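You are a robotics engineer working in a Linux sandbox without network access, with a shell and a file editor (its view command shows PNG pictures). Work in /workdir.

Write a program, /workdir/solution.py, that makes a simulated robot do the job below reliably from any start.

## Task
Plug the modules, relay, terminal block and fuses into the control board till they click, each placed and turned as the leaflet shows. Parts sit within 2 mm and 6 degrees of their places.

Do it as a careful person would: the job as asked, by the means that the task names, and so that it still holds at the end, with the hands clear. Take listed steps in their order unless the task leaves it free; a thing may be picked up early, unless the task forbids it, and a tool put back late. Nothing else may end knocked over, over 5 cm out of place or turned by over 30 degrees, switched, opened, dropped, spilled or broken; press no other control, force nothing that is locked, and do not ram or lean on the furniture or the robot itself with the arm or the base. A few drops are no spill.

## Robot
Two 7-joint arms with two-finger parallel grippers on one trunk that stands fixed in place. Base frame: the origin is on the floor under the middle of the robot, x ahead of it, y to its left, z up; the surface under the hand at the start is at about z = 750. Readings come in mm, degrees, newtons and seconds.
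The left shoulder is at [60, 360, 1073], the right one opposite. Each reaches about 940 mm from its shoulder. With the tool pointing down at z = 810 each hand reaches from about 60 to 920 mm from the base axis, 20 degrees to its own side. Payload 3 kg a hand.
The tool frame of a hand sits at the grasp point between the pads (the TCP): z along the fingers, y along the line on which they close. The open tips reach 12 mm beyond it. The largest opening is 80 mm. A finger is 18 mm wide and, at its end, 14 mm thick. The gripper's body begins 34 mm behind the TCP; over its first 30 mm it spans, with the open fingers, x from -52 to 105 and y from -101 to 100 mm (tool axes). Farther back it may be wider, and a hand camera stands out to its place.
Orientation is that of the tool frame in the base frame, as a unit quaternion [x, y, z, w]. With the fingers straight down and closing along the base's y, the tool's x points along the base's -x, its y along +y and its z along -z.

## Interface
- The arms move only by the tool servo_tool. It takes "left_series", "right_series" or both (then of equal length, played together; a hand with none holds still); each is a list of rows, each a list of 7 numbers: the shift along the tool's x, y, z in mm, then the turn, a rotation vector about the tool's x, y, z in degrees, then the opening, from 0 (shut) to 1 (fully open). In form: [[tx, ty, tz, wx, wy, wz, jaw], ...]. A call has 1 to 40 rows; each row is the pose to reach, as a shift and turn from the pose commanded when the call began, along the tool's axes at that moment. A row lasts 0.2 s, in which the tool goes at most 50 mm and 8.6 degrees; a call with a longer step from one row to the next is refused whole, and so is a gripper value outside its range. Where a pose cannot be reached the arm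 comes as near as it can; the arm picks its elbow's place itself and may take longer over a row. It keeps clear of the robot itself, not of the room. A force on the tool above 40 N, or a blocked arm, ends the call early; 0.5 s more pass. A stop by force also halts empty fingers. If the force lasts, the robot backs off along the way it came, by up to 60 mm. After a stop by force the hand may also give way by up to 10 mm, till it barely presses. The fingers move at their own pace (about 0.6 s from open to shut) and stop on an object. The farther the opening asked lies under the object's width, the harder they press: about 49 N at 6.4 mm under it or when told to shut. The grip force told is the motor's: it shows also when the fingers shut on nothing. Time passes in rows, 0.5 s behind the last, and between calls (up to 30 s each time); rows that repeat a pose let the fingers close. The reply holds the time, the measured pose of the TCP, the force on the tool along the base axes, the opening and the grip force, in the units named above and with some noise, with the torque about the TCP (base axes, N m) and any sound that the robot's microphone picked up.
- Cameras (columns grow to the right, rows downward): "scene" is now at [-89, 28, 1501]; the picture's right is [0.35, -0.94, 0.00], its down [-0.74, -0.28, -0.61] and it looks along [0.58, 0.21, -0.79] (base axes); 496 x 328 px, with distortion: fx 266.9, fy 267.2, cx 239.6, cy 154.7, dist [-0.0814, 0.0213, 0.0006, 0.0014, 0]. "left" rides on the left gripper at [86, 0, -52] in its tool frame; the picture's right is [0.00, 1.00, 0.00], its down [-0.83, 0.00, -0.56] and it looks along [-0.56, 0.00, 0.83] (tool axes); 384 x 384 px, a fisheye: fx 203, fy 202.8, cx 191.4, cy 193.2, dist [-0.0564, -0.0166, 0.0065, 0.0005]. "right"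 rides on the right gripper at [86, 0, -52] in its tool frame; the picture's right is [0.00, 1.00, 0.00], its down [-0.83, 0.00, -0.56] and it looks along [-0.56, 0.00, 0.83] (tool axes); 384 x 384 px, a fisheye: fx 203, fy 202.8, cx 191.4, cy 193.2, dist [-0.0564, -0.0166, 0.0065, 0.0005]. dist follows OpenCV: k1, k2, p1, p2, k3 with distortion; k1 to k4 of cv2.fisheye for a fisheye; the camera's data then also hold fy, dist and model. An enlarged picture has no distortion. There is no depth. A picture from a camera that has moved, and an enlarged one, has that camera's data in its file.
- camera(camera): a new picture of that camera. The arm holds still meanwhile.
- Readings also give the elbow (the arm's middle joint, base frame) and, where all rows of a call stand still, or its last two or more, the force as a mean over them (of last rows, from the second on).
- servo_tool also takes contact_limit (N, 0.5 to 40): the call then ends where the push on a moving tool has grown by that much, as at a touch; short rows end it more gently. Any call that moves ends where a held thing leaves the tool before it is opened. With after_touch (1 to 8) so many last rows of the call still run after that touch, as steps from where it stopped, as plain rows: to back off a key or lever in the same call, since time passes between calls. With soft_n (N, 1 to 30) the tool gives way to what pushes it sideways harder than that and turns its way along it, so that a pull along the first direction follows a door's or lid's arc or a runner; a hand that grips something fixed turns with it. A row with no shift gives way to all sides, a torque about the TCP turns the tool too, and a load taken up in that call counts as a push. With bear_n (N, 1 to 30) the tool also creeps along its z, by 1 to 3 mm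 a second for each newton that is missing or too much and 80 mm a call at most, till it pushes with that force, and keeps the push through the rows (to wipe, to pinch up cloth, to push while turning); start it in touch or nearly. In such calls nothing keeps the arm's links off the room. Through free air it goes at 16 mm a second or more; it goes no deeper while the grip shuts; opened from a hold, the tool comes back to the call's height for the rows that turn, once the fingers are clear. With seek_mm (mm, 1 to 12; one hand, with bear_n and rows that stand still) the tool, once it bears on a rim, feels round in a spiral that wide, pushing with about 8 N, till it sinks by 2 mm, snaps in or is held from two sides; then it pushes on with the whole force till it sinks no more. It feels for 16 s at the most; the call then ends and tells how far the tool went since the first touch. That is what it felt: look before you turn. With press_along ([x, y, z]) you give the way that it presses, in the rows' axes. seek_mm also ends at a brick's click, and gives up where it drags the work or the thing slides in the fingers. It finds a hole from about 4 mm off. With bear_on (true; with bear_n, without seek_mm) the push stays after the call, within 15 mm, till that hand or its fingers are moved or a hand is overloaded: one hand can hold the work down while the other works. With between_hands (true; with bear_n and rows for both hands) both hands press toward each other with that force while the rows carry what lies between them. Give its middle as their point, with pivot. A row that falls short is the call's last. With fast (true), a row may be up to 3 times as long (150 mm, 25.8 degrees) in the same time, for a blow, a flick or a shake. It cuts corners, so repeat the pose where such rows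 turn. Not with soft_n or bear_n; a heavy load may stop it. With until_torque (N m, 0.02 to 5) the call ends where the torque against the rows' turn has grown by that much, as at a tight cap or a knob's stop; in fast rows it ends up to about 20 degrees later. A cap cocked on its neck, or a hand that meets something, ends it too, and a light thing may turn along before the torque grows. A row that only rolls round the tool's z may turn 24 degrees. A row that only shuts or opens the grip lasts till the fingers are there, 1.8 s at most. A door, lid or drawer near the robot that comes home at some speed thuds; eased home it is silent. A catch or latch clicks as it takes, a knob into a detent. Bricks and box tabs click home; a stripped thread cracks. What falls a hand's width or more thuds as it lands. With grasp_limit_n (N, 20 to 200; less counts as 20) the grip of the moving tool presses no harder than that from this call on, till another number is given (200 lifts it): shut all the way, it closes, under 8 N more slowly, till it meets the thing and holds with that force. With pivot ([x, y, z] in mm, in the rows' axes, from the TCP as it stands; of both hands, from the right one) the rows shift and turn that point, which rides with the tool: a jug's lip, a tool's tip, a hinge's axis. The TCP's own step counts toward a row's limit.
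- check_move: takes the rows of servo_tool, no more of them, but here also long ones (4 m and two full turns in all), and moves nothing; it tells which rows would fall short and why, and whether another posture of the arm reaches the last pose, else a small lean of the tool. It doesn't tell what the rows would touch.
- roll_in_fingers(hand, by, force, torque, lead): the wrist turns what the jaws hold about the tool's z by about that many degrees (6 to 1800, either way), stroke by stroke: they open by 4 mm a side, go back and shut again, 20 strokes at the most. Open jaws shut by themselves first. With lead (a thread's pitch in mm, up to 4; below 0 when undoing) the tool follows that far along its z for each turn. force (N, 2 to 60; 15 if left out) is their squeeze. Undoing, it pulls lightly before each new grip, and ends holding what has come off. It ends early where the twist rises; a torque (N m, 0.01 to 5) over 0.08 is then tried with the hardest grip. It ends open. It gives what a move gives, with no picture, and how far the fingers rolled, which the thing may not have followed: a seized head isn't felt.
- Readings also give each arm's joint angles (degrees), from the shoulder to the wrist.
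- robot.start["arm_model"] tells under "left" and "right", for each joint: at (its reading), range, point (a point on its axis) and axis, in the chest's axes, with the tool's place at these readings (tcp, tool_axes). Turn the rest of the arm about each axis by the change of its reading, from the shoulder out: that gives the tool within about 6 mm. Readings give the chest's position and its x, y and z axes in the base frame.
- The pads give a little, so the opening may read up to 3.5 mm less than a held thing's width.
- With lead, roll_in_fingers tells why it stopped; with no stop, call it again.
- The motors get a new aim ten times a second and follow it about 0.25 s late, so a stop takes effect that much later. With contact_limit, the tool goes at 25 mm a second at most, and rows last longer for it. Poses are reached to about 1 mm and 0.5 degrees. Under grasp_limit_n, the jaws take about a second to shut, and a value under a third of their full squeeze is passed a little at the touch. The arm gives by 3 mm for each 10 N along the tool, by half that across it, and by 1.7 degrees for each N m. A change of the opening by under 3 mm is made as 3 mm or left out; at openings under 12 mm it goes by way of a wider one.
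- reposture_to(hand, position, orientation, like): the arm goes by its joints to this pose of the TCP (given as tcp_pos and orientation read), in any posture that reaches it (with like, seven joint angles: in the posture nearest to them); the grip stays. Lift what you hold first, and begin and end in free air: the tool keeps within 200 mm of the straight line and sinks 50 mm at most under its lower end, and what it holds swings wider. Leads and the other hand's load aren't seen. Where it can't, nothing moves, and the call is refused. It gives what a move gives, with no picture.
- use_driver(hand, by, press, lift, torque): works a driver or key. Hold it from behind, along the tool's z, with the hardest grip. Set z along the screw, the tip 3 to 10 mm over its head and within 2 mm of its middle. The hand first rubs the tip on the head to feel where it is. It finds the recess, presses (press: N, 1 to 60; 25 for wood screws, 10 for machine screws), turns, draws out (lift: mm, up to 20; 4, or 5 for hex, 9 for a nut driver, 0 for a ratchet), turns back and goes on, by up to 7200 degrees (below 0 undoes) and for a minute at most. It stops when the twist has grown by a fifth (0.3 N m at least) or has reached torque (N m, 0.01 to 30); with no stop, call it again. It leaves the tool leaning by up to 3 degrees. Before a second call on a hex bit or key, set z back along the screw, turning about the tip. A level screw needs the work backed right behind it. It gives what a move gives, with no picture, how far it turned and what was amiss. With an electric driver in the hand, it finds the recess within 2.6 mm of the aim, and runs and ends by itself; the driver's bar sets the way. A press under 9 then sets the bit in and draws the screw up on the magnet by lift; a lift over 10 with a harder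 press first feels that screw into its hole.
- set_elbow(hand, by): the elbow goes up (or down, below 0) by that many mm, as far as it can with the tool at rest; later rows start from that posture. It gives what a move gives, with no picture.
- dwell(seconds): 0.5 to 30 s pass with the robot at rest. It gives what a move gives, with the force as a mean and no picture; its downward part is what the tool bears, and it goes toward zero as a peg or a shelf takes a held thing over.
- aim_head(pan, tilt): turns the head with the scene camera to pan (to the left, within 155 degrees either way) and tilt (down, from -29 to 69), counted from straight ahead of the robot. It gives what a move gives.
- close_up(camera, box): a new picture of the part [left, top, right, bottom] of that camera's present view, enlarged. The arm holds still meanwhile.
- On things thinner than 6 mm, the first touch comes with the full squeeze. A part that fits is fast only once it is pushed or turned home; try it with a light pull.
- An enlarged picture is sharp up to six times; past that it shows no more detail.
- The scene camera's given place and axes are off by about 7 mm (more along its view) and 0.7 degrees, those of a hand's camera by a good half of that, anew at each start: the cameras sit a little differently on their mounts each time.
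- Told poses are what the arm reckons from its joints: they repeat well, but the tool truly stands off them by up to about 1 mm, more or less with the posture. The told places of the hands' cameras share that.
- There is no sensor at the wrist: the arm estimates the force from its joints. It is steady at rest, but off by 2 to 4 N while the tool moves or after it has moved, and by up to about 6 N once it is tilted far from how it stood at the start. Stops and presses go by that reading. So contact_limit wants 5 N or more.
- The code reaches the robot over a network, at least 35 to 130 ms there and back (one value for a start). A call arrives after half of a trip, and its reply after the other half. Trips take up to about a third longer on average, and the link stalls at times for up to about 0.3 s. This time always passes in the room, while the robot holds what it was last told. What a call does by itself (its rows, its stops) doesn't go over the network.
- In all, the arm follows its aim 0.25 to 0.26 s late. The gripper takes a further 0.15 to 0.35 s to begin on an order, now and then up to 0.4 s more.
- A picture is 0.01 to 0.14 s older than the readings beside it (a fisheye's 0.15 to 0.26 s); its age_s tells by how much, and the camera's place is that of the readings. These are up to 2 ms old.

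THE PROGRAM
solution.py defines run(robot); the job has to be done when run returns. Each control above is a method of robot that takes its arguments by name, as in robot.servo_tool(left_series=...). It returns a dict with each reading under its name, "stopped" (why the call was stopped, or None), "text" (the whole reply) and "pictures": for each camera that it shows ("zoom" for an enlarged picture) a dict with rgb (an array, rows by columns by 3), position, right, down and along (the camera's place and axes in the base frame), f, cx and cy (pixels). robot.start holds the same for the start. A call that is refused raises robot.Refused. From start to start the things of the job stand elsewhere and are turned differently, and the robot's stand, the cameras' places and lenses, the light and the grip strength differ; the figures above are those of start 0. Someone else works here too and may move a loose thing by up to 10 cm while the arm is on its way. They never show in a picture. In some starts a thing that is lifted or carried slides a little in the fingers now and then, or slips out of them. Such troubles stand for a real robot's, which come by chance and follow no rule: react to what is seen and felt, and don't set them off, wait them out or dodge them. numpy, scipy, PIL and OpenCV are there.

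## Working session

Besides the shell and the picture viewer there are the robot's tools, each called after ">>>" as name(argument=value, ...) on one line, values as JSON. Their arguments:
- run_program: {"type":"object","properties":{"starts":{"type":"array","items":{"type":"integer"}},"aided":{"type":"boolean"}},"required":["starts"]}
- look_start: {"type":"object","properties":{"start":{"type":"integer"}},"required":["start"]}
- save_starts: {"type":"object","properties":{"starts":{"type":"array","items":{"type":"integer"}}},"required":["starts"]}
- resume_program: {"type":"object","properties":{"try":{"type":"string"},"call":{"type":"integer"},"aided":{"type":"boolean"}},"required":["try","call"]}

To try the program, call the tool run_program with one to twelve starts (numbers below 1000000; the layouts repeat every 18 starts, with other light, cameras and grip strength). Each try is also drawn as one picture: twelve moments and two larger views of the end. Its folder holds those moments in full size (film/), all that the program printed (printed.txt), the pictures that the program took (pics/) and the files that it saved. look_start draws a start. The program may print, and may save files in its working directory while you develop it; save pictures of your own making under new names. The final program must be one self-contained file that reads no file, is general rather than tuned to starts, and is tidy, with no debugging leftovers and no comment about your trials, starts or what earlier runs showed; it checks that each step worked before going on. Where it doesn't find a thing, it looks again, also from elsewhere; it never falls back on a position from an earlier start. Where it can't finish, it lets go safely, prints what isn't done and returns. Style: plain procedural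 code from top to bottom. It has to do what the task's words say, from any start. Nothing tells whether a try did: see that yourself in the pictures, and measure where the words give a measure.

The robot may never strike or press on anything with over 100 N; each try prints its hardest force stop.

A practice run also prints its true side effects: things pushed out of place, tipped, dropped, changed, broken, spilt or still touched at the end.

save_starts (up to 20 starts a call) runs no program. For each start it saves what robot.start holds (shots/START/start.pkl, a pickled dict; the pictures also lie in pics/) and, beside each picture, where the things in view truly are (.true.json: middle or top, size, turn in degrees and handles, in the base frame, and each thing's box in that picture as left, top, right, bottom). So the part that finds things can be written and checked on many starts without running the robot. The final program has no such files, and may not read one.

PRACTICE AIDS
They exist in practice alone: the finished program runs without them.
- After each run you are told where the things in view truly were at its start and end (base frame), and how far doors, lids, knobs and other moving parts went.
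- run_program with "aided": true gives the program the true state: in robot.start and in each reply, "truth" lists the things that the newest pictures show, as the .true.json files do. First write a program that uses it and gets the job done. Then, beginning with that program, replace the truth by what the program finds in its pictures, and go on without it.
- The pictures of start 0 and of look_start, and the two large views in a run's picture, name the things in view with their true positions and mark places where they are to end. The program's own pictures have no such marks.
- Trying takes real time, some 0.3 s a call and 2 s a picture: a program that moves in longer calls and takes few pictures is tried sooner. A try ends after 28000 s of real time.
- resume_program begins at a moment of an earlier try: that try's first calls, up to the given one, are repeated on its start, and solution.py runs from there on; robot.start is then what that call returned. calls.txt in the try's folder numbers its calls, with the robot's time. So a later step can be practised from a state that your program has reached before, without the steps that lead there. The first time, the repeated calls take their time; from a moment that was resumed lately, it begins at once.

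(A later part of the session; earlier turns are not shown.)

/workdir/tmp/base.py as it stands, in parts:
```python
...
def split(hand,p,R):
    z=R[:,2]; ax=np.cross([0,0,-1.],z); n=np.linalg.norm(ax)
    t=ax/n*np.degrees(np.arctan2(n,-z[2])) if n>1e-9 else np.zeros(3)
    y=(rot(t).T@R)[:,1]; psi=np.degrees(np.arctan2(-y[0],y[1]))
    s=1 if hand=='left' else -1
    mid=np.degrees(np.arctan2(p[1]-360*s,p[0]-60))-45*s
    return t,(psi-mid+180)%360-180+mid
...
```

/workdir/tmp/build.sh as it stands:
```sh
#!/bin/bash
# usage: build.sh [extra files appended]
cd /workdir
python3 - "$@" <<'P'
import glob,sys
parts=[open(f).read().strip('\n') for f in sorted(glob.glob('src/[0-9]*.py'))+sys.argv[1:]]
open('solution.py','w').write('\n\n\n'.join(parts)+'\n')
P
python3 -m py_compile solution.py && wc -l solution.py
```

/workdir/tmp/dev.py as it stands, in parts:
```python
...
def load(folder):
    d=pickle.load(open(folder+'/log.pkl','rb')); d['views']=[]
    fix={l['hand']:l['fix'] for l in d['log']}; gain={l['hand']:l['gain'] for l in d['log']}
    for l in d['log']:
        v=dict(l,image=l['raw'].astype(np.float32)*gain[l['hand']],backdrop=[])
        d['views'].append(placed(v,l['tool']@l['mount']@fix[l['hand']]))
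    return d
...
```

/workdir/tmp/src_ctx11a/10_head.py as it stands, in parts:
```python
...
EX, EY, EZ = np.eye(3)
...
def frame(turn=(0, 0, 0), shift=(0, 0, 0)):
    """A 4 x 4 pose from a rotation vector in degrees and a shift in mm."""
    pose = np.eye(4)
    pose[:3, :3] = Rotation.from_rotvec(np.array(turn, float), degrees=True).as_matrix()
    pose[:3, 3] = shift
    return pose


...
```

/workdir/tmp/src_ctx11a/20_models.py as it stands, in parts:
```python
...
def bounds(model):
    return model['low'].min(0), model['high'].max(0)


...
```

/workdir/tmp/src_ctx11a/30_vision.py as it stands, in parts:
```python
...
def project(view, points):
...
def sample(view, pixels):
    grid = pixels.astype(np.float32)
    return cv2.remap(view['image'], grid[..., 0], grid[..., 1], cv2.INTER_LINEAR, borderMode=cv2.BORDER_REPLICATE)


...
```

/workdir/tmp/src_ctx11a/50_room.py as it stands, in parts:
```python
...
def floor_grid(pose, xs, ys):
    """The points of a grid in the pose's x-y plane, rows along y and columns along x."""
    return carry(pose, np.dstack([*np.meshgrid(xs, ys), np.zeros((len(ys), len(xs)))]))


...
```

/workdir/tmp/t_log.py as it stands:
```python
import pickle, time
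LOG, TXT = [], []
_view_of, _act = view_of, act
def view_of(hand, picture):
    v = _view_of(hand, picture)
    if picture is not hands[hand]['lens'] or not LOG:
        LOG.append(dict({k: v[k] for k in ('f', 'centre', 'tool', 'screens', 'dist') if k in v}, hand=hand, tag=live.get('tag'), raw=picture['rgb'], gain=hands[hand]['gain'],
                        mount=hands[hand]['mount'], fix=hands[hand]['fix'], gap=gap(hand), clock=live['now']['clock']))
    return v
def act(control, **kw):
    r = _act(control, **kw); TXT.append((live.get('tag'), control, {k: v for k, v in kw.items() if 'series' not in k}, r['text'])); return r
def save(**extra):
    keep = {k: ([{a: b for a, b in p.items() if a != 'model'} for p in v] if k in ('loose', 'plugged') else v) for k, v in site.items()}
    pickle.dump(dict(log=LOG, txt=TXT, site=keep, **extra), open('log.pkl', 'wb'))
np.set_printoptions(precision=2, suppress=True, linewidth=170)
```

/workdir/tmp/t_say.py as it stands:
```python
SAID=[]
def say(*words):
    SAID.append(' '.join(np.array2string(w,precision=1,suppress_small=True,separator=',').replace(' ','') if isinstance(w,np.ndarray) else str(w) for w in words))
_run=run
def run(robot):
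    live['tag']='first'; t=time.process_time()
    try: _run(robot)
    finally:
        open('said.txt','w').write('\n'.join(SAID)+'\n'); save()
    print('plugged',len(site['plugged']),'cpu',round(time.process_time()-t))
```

```bash
cd /workdir && cp -r src tmp/src_ctx11b && tmp/build.sh tmp/t_log.py tmp/t_say.py && cat > tmp/sum.sh <<'P'
#!/bin/bash
for d in /workdir/runs/$1_start*; do f=$d/said.txt; echo "--- ${d##*start}: $(awk '/=====/{h=$2" "$NF} /^(drag |LOST|no plan|no way$|neighbour|NOT|badly|STRAYED|FIXED|wiped|not seen|survey [4-7])/{printf "%s:%s; ", h, substr($0,1,22)}' $f | cut -c1-400) surveys $(grep -c ^survey $f) seeks $(grep -c '^seek' $f) silent $(grep -c '^seek.*False' $f) touches $(grep -c ^touch $f)"; done
P
chmod +x tmp/sum.sh
```

```text
1951 solution.py
```

>>> run_program(starts=[74,75,76,77,78,79,80,81,82,84,85,86])

```text
start 74: the program ran to its end; ended at 1045 s after 647 calls; force stops 0; side effects: none; picture: runs/044_start74/film.png
truly, at the start (base frame, mm): purple driver module middle [571.0, 405.0, 759.0], turned 178.0 degrees; purple driver module middle [603.0, 249.0, 759.0], turned -54.0 degrees; purple driver module middle [619.0, 353.0, 759.0], turned -163.0 degrees; green driver module middle [587.0, 175.0, 759.0], turned -42.0 degrees; processor module middle [610.0, 101.0, 760.0], turned -118.0 degrees; red blade fuse middle [566.0, 337.0, 754.0], turned 7.0 degrees; blue blade fuse middle [632.0, 198.0, 762.0], turned -60.0 degrees; orange relay middle [542.0, 258.0, 760.0], turned 27.0 degrees; terminal block middle [733.0, 51.0, 763.0], turned -150.0 degrees; glue bottle cap middle [670.0, -170.0, 901.0], turned -90.0 degrees; glue bottle middle [670.0, -170.0, 821.0], turned -90.0 degrees
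truly, at the end (base frame, mm): purple driver module middle [727.0, 261.0, 783.0], turned -90.0 degrees; purple driver module middle [727.0, 337.0, 783.0], turned -90.0 degrees; purple driver module middle [727.0, 299.0, 783.0], turned -90.0 degrees; green driver module middle [727.0, 223.0, 783.0], turned -90.0 degrees; processor module middle [675.0, 327.0, 780.0], turned -90.0 degrees; red blade fuse middle [691.0, 261.0, 781.0], turned -90.0 degrees; blue blade fuse middle [661.0, 261.0, 781.0], turned -90.0 degrees; orange relay middle [691.0, 222.0, 784.0], turned -90.0 degrees; terminal block middle [659.0, 222.0, 781.0], turned -90.0 degrees; glue bottle cap middle [670.0, -170.0, 901.0], turned -90.0 degrees; glue bottle middle [670.0, -170.0, 821.0], turned -90.0 degrees
All parts are plugged in.
plugged 9 cpu 158

start 75: the program ran to its end; ended at 989 s after 621 calls; force stops 3, the hardest at 43 N; side effects: none; picture: runs/044_start75/film.png
truly, at the start (base frame, mm): purple driver module middle [429.0, 479.0, 759.0], turned -101.0 degrees; purple driver module middle [424.0, 308.0, 759.0], turned 2.0 degrees; purple driver module middle [675.0, 403.0, 759.0], turned -100.0 degrees; green driver module middle [672.0, 320.0, 759.0], turned 19.0 degrees; processor module middle [447.0, 212.0, 760.0], turned -2.0 degrees; red blade fuse middle [481.0, 260.0, 754.0], turned -58.0 degrees; orange relay middle [517.0, 234.0, 760.0], turned 170.0 degrees; terminal block middle [468.0, 385.0, 758.0], turned -43.0 degrees; glue bottle cap middle [570.0, -20.0, 901.0], turned -90.0 degrees; glue bottle middle [570.0, -20.0, 821.0], turned -90.0 degrees; parts holder middle [587.0, 240.0, 759.0], turned -90.0 degrees
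truly, at the end (base frame, mm): purple driver module middle [627.0, 449.0, 783.0], turned -89.0 degrees; purple driver module middle [627.0, 487.0, 783.0], turned -91.0 degrees; purple driver module middle [627.0, 411.0, 783.0], turned -90.0 degrees; green driver module middle [627.0, 373.0, 784.0], turned -90.0 degrees; processor module middle [575.0, 477.0, 780.0], turned -90.0 degrees; red blade fuse middle [591.0, 411.0, 781.0], turned -90.0 degrees; blue blade fuse middle [561.0, 411.0, 781.0], turned -88.0 degrees; orange relay middle [591.0, 372.0, 783.0], turned -90.0 degrees; terminal block middle [559.0, 372.0, 781.0], turned -90.0 degrees; glue bottle cap middle [570.0, -20.0, 901.0], turned -90.0 degrees; glue bottle middle [570.0, -20.0, 821.0], turned -90.0 degrees
All parts are plugged in.
plugged 9 cpu 148

start 76: the program ran to its end; ended at 909 s after 536 calls; force stops 1, the hardest at 40 N; side effects: none; picture: runs/044_start76/film.png
truly, at the start (base frame, mm): purple driver module middle [407.0, 190.0, 759.0], turned 77.0 degrees; purple driver module middle [589.0, 450.0, 759.0], turned -172.0 degrees; purple driver module middle [385.0, 91.0, 759.0], turned -105.0 degrees; green driver module middle [445.0, 97.0, 759.0], turned -104.0 degrees; processor module middle [457.0, 380.0, 760.0], turned 47.0 degrees; red blade fuse middle [386.0, 249.0, 754.0], turned 48.0 degrees; blue blade fuse middle [403.0, 306.0, 754.0], turned -74.0 degrees; orange relay middle [448.0, 147.0, 760.0], turned -88.0 degrees; terminal block middle [624.0, 142.0, 758.0], turned 30.0 degrees; glue bottle cap middle [520.0, -120.0, 901.0], turned -90.0 degrees; glue bottle middle [520.0, -120.0, 821.0], turned -90.0 degrees; parts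 holder middle [537.0, 140.0, 759.0], turned -90.0 degrees; desk lamp middle [901.0, -150.0, 978.0], turned -60.0 degrees; control board leaflet middle [789.0, 320.0, 885.0], turned -90.0 degrees
truly, at the end (base frame, mm): purple driver module middle [577.0, 349.0, 783.0], turned -90.0 degrees; purple driver module middle [577.0, 311.0, 783.0], turned -90.0 degrees; purple driver module middle [577.0, 387.0, 783.0], turned -89.0 degrees; green driver module middle [577.0, 273.0, 783.0], turned -90.0 degrees; processor module middle [525.0, 377.0, 780.0], turned -91.0 degrees; red blade fuse middle [541.0, 311.0, 781.0], turned -90.0 degrees; blue blade fuse middle [511.0, 311.0, 781.0], turned -90.0 degrees; orange relay middle [541.0, 272.0, 783.0], turned -91.0 degrees; terminal block middle [509.0, 272.0, 781.0], turned -90.0 degrees; glue bottle cap middle [520.0, -120.0, 901.0], turned -90.0 degrees; glue bottle middle [520.0, -120.0, 821.0], turned -90.0 degrees
All parts are plugged in.
plugged 9 cpu 120

start 77: the program ran to its end; ended at 931 s after 583 calls; force stops 0; side effects: none; picture: runs/044_start77/film.png
truly, at the start (base frame, mm): purple driver module middle [654.0, 403.0, 759.0], turned 106.0 degrees; purple driver module middle [533.0, 135.0, 759.0], turned -86.0 degrees; purple driver module middle [509.0, 260.0, 759.0], turned 73.0 degrees; green driver module middle [564.0, 438.0, 759.0], turned 54.0 degrees; processor module middle [534.0, 75.0, 760.0], turned 67.0 degrees; red blade fuse middle [555.0, 387.0, 754.0], turned -63.0 degrees; blue blade fuse middle [644.0, 176.0, 759.0], turned 1.0 degrees; orange relay middle [743.0, 66.0, 760.0], turned 90.0 degrees; terminal block middle [717.0, 118.0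, 758.0], turned 59.0 degrees; glue bottle cap middle [620.0, -170.0, 901.0], turned -90.0 degrees; glue bottle middle [620.0, -170.0, 821.0], turned -90.0 degrees; parts holder middle [637.0, 90.0, 759.0], turned -90.0 degrees; control board leaflet middle [871.0, 297.0, 885.0], turned -91.0 degrees
truly, at the end (base frame, mm): purple driver module middle [677.0, 261.0, 783.0], turned -91.0 degrees; purple driver module middle [677.0, 337.0, 783.0], turned -90.0 degrees; purple driver module middle [677.0, 299.0, 783.0], turned -90.0 degrees; green driver module middle [677.0, 223.0, 783.0], turned -90.0 degrees; processor module middle [625.0, 327.0, 781.0], turned -90.0 degrees; red blade fuse middle [641.0, 261.0, 781.0], turned -90.0 degrees; blue blade fuse middle [611.0, 261.0, 781.0], turned 91.0 degrees; orange relay middle [641.0, 222.0, 783.0], turned -90.0 degrees; terminal block middle [609.0, 222.0, 781.0], turned -90.0 degrees; glue bottle cap middle [620.0, -170.0, 901.0], turned -90.0 degrees; glue bottle middle [620.0, -170.0, 821.0], turned -90.0 degrees
All parts are plugged in.
plugged 9 cpu 130

start 78: the program ran to its end; ended at 1080 s after 635 calls; force stops 0; side effects: none; picture: runs/044_start78/film.png
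truly, at the start (base frame, mm): purple driver module middle [549.0, 501.0, 759.0], turned -104.0 degrees; purple driver module middle [402.0, 142.0, 759.0], turned -32.0 degrees; purple driver module middle [470.0, 350.0, 759.0], turned 70.0 degrees; green driver module middle [399.0, 67.0, 759.0], turned 1.0 degrees; processor module middle [446.0, 228.0, 760.0], turned 69.0 degrees; red blade fuse middle [584.0, 158.0, 759.0], turned 120.0 degrees; blue blade fuse middle [457.0, 500.0, 754.0], turned 25.0 degrees; orange relay middle [596.0, 218.0, 760.0], turned -77.0 degrees; terminal block middle [390.0, 318.0, 758.0], turned 89.0 degrees; glue bottle cap middle [520.0, -120.0, 901.0], turned -90.0 degrees; glue bottle middle [520.0, -120.0, 821.0], turned -90.0 degrees; parts holder middle [540.0, 130.0, 759.0], turned -90.0 degrees; control board leaflet middle [782.0, 290.0, 885.0], turned -84.0 degrees
truly, at the end (base frame, mm): purple driver module middle [577.0, 311.0, 783.0], turned -90.0 degrees; purple driver module middle [577.0, 387.0, 783.0], turned -90.0 degrees; purple driver module middle [577.0, 349.0, 783.0], turned -90.0 degrees; green driver module middle [577.0, 273.0, 783.0], turned -90.0 degrees; processor module middle [525.0, 377.0, 780.0], turned -89.0 degrees; red blade fuse middle [541.0, 311.0, 781.0], turned -89.0 degrees; blue blade fuse middle [511.0, 311.0, 781.0], turned -90.0 degrees; orange relay middle [541.0, 272.0, 783.0], turned -90.0 degrees; terminal block middle [509.0, 272.0, 781.0], turned -90.0 degrees; glue bottle cap middle [520.0, -120.0, 901.0], turned -90.0 degrees; glue bottle middle [520.0, -120.0, 821.0], turned -90.0 degrees
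All parts are plugged in.
plugged 9 cpu 173

start 79: the program ran to its end; ended at 1173 s after 729 calls; force stops 0; side effects: none; picture: runs/044_start79/film.png
truly, at the start (base frame, mm): purple driver module middle [461.0, 420.0, 759.0], turned 6.0 degrees; purple driver module middle [657.0, 451.0, 759.0], turned -85.0 degrees; purple driver module middle [620.0, 395.0, 759.0], turned 92.0 degrees; green driver module middle [495.0, 173.0, 759.0], turned -112.0 degrees; processor module middle [505.0, 237.0, 760.0], turned -106.0 degrees; red blade fuse middle [688.0, 229.0, 754.0], turned -65.0 degrees; blue blade fuse middle [515.0, 111.0, 754.0], turned -77.0 degrees; orange relay middle [420.0, 308.0, 760.0], turned -161.0 degrees; terminal block middle [682.0, 76.0, 758.0], turned -42.0 degrees; glue bottle cap middle [570.0, -170.0, 901.0], turned -90.0 degrees; parts holder middle [587.0, 90.0, 759.0], turned -90.0 degrees; glue bottle middle [570.0, -170.0, 821.0], turned -90.0 degrees
truly, at the end (base frame, mm): purple driver module middle [627.0, 337.0, 783.0], turned -90.0 degrees; purple driver module middle [627.0, 261.0, 783.0], turned -90.0 degrees; purple driver module middle [627.0, 299.0, 783.0], turned -90.0 degrees; green driver module middle [627.0, 223.0, 783.0], turned -89.0 degrees; processor module middle [575.0, 327.0, 780.0], turned -90.0 degrees; red blade fuse middle [591.0, 261.0, 781.0], turned -90.0 degrees; blue blade fuse middle [561.0, 261.0, 781.0], turned -91.0 degrees; orange relay middle [591.0, 222.0, 783.0], turned -90.0 degrees; terminal block middle [559.0, 222.0, 781.0], turned -90.0 degrees; glue bottle cap middle [570.0, -170.0, 901.0], turned -90.0 degrees; glue bottle middle [570.0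, -170.0, 821.0], turned -90.0 degrees
All parts are plugged in.
plugged 9 cpu 205

start 80: the program ran to its end; ended at 1035 s after 655 calls; force stops 1, the hardest at 51 N; side effects: none; picture: runs/044_start80/film.png
truly, at the start (base frame, mm): purple driver module middle [415.0, 300.0, 759.0], turned -116.0 degrees; purple driver module middle [337.0, 272.0, 759.0], turned -76.0 degrees; purple driver module middle [451.0, 462.0, 759.0], turned -59.0 degrees; green driver module middle [351.0, 196.0, 759.0], turned -43.0 degrees; processor module middle [346.0, 104.0, 760.0], turned 151.0 degrees; red blade fuse middle [397.0, 82.0, 754.0], turned 119.0 degrees; blue blade fuse middle [454.0, 210.0, 754.0], turned 97.0 degrees; orange relay middle [392.0, 360.0, 760.0], turned -81.0 degrees; terminal block middle [482.0, 149.0, 763.0], turned -46.0 degrees; glue bottle cap middle [470.0, -120.0, 901.0], turned -90.0 degrees; glue bottle middle [470.0, -120.0, 821.0], turned -90.0 degrees; parts holder middle [492.0, 135.0, 759.0], turned -95.0 degrees
truly, at the end (base frame, mm): purple driver module middle [527.0, 349.0, 783.0], turned -90.0 degrees; purple driver module middle [527.0, 387.0, 783.0], turned -90.0 degrees; purple driver module middle [527.0, 311.0, 783.0], turned -90.0 degrees; green driver module middle [527.0, 273.0, 783.0], turned -90.0 degrees; processor module middle [475.0, 377.0, 780.0], turned -91.0 degrees; red blade fuse middle [491.0, 311.0, 781.0], turned -90.0 degrees; blue blade fuse middle [461.0, 311.0, 781.0], turned -90.0 degrees; orange relay middle [491.0, 272.0, 783.0], turned -90.0 degrees; terminal block middle [459.0, 272.0, 781.0], turned -90.0 degrees; glue bottle cap middle [470.0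, -120.0, 901.0], turned -90.0 degrees; glue bottle middle [470.0, -120.0, 821.0], turned -90.0 degrees
All parts are plugged in.
plugged 9 cpu 164

start 81: the program ran to its end; ended at 1017 s after 614 calls; force stops 2, the hardest at 41 N; side effects: none; picture: runs/044_start81/film.png
truly, at the start (base frame, mm): purple driver module middle [451.0, 204.0, 759.0], turned 30.0 degrees; purple driver module middle [446.0, 400.0, 759.0], turned -1.0 degrees; purple driver module middle [625.0, 269.0, 759.0], turned -139.0 degrees; green driver module middle [453.0, 280.0, 759.0], turned -10.0 degrees; processor module middle [470.0, 458.0, 760.0], turned -86.0 degrees; red blade fuse middle [391.0, 190.0, 754.0], turned 85.0 degrees; blue blade fuse middle [461.0, 510.0, 754.0], turned -94.0 degrees; orange relay middle [629.0, 105.0, 760.0], turned -96.0 degrees; terminal block middle [577.0, 203.0, 758.0], turned 65.0 degrees; glue bottle cap middle [520.0, -120.0, 901.0], turned -90.0 degrees; glue bottle middle [520.0, -120.0, 821.0], turned -90.0 degrees; parts holder middle [537.0, 140.0, 759.0], turned -90.0 degrees
truly, at the end (base frame, mm): purple driver module middle [577.0, 387.0, 783.0], turned -89.0 degrees; purple driver module middle [577.0, 311.0, 783.0], turned -91.0 degrees; purple driver module middle [577.0, 349.0, 783.0], turned -89.0 degrees; green driver module middle [577.0, 273.0, 783.0], turned -90.0 degrees; processor module middle [525.0, 377.0, 781.0], turned -90.0 degrees; red blade fuse middle [541.0, 311.0, 781.0], turned -89.0 degrees; blue blade fuse middle [511.0, 311.0, 781.0], turned -90.0 degrees; orange relay middle [541.0, 272.0, 783.0], turned -90.0 degrees; terminal block middle [509.0, 272.0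, 781.0], turned -90.0 degrees; glue bottle cap middle [520.0, -120.0, 901.0], turned -90.0 degrees; glue bottle middle [520.0, -120.0, 821.0], turned -90.0 degrees
All parts are plugged in.
plugged 9 cpu 156

start 82: the program ran to its end; ended at 1169 s after 691 calls; force stops 0; side effects: none; picture: runs/044_start82/film.png
truly, at the start (base frame, mm): purple driver module middle [563.0, 497.0, 759.0], turned -137.0 degrees; purple driver module middle [569.0, 382.0, 759.0], turned -56.0 degrees; purple driver module middle [502.0, 240.0, 759.0], turned -87.0 degrees; green driver module middle [740.0, 209.0, 759.0], turned 126.0 degrees; processor module middle [497.0, 165.0, 760.0], turned 111.0 degrees; red blade fuse middle [743.0, 306.0, 754.0], turned 30.0 degrees; blue blade fuse middle [548.0, 140.0, 754.0], turned 39.0 degrees; orange relay middle [553.0, 260.0, 760.0], turned -17.0 degrees; terminal block middle [605.0, 193.0, 763.0], turned 77.0 degrees; glue bottle cap middle [620.0, -70.0, 901.0], turned -90.0 degrees; glue bottle middle [620.0, -70.0, 821.0], turned -90.0 degrees; parts holder middle [637.0, 190.0, 759.0], turned -90.0 degrees
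truly, at the end (base frame, mm): purple driver module middle [677.0, 361.0, 783.0], turned -91.0 degrees; purple driver module middle [677.0, 399.0, 783.0], turned -90.0 degrees; purple driver module middle [677.0, 437.0, 783.0], turned -89.0 degrees; green driver module middle [677.0, 323.0, 783.0], turned -90.0 degrees; processor module middle [625.0, 427.0, 780.0], turned -90.0 degrees; red blade fuse middle [641.0, 361.0, 781.0], turned -90.0 degrees; blue blade fuse middle [611.0, 361.0, 781.0], turned -90.0 degrees; orange relay middle [641.0, 322.0, 783.0], turned -88.0 degrees; terminal block middle [609.0, 322.0, 781.0], turned -90.0 degrees; glue bottle cap middle [620.0, -70.0, 901.0], turned -90.0 degrees; glue bottle middle [620.0, -70.0, 821.0], turned -90.0 degrees
All parts are plugged in.
plugged 9 cpu 200

start 84: the program ran to its end; ended at 896 s after 576 calls; force stops 0; side effects: none; picture: runs/044_start84/film.png
truly, at the start (base frame, mm): purple driver module middle [487.0, 494.0, 759.0], turned 27.0 degrees; purple driver module middle [401.0, 87.0, 759.0], turned 121.0 degrees; purple driver module middle [432.0, 513.0, 759.0], turned 32.0 degrees; green driver module middle [337.0, 135.0, 759.0], turned -56.0 degrees; processor module middle [386.0, 214.0, 760.0], turned 38.0 degrees; red blade fuse middle [452.0, 67.0, 754.0], turned -148.0 degrees; blue blade fuse middle [405.0, 371.0, 754.0], turned 84.0 degrees; orange relay middle [569.0, 165.0, 760.0], turned -175.0 degrees; terminal block middle [404.0, 267.0, 758.0], turned -138.0 degrees; glue bottle cap middle [470.0, -120.0, 901.0], turned -90.0 degrees; parts holder middle [487.0, 140.0, 759.0], turned -90.0 degrees; glue bottle middle [470.0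, -120.0, 821.0], turned -90.0 degrees; control board leaflet middle [730.0, 328.0, 885.0], turned -79.0 degrees
truly, at the end (base frame, mm): purple driver module middle [527.0, 311.0, 783.0], turned -90.0 degrees; purple driver module middle [527.0, 387.0, 783.0], turned -90.0 degrees; purple driver module middle [527.0, 349.0, 783.0], turned -90.0 degrees; green driver module middle [527.0, 273.0, 783.0], turned -90.0 degrees; processor module middle [475.0, 377.0, 780.0], turned -90.0 degrees; red blade fuse middle [491.0, 311.0, 781.0], turned -91.0 degrees; blue blade fuse middle [461.0, 311.0, 781.0], turned -89.0 degrees; orange relay middle [491.0, 272.0, 783.0], turned -90.0 degrees; terminal block middle [459.0, 272.0, 781.0], turned -90.0 degrees; glue bottle cap middle [470.0, -120.0, 901.0], turned -90.0 degrees; glue bottle middle [470.0, -120.0, 821.0], turned -90.0 degrees
All parts are plugged in.
plugged 9 cpu 138

start 85: the program ran to its end; ended at 922 s after 597 calls; force stops 0; side effects: none; picture: runs/044_start85/film.png
truly, at the start (base frame, mm): purple driver module middle [354.0, 400.0, 759.0], turned 0.0 degrees; purple driver module middle [417.0, 453.0, 759.0], turned 65.0 degrees; purple driver module middle [340.0, 208.0, 759.0], turned -145.0 degrees; green driver module middle [388.0, 198.0, 759.0], turned 176.0 degrees; processor module middle [382.0, 291.0, 760.0], turned 163.0 degrees; red blade fuse middle [368.0, 344.0, 754.0], turned 106.0 degrees; blue blade fuse middle [327.0, 531.0, 754.0], turned -33.0 degrees; orange relay middle [380.0, 157.0, 760.0], turned 89.0 degrees; terminal block middle [492.0, 267.0, 758.0], turned 94.0 degrees; glue bottle cap middle [470.0, -70.0, 901.0],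 turned -90.0 degrees; glue bottle middle [470.0, -70.0, 821.0], turned -90.0 degrees; parts holder middle [487.0, 190.0, 759.0], turned -90.0 degrees; control board leaflet middle [723.0, 384.0, 885.0], turned -78.0 degrees
truly, at the end (base frame, mm): purple driver module middle [527.0, 399.0, 783.0], turned -90.0 degrees; purple driver module middle [527.0, 361.0, 783.0], turned -90.0 degrees; purple driver module middle [527.0, 437.0, 783.0], turned -90.0 degrees; green driver module middle [527.0, 323.0, 783.0], turned -90.0 degrees; processor module middle [475.0, 427.0, 780.0], turned -90.0 degrees; red blade fuse middle [491.0, 361.0, 781.0], turned -90.0 degrees; blue blade fuse middle [461.0, 361.0, 781.0], turned -90.0 degrees; orange relay middle [491.0, 322.0, 783.0], turned -90.0 degrees; terminal block middle [459.0, 322.0, 781.0], turned -90.0 degrees; glue bottle cap middle [470.0, -70.0, 901.0], turned -90.0 degrees; glue bottle middle [470.0, -70.0, 821.0], turned -90.0 degrees
All parts are plugged in.
plugged 9 cpu 167

start 86: the program ran to its end; ended at 1164 s after 769 calls; force stops 1, the hardest at 47 N; side effects: none; picture: runs/044_start86/film.png
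truly, at the start (base frame, mm): purple driver module middle [678.0, 517.0, 759.0], turned -109.0 degrees; purple driver module middle [561.0, 249.0, 759.0], turned 21.0 degrees; purple driver module middle [531.0, 515.0, 759.0], turned -122.0 degrees; green driver module middle [570.0, 378.0, 759.0], turned -157.0 degrees; processor module middle [522.0, 110.0, 760.0], turned 132.0 degrees; red blade fuse middle [485.0, 67.0, 754.0], turned -91.0 degrees; orange relay middle [728.0, 138.0, 760.0], turned 122.0 degrees; terminal block middle [509.0, 282.0, 758.0], turned -137.0 degrees; glue bottle cap middle [620.0, -120.0, 901.0], turned -90.0 degrees; glue bottle middle [620.0, -120.0, 821.0], turned -90.0 degrees; parts holder middle [637.0, 140.0, 759.0], turned -90.0 degrees
truly, at the end (base frame, mm): purple driver module middle [677.0, 311.0, 783.0], turned -90.0 degrees; purple driver module middle [677.0, 387.0, 783.0], turned -90.0 degrees; purple driver module middle [677.0, 349.0, 783.0], turned -90.0 degrees; green driver module middle [677.0, 273.0, 783.0], turned -91.0 degrees; processor module middle [625.0, 377.0, 780.0], turned -90.0 degrees; red blade fuse middle [641.0, 311.0, 781.0], turned -91.0 degrees; blue blade fuse middle [611.0, 311.0, 781.0], turned -89.0 degrees; orange relay middle [641.0, 272.0, 783.0], turned -90.0 degrees; terminal block middle [609.0, 272.0, 781.0], turned -90.0 degrees; glue bottle cap middle [620.0, -120.0, 901.0], turned -90.0 degrees; glue bottle middle [620.0, -120.0, 821.0], turned -90.0 degrees
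All parts are plugged in.
plugged 9 cpu 196
```

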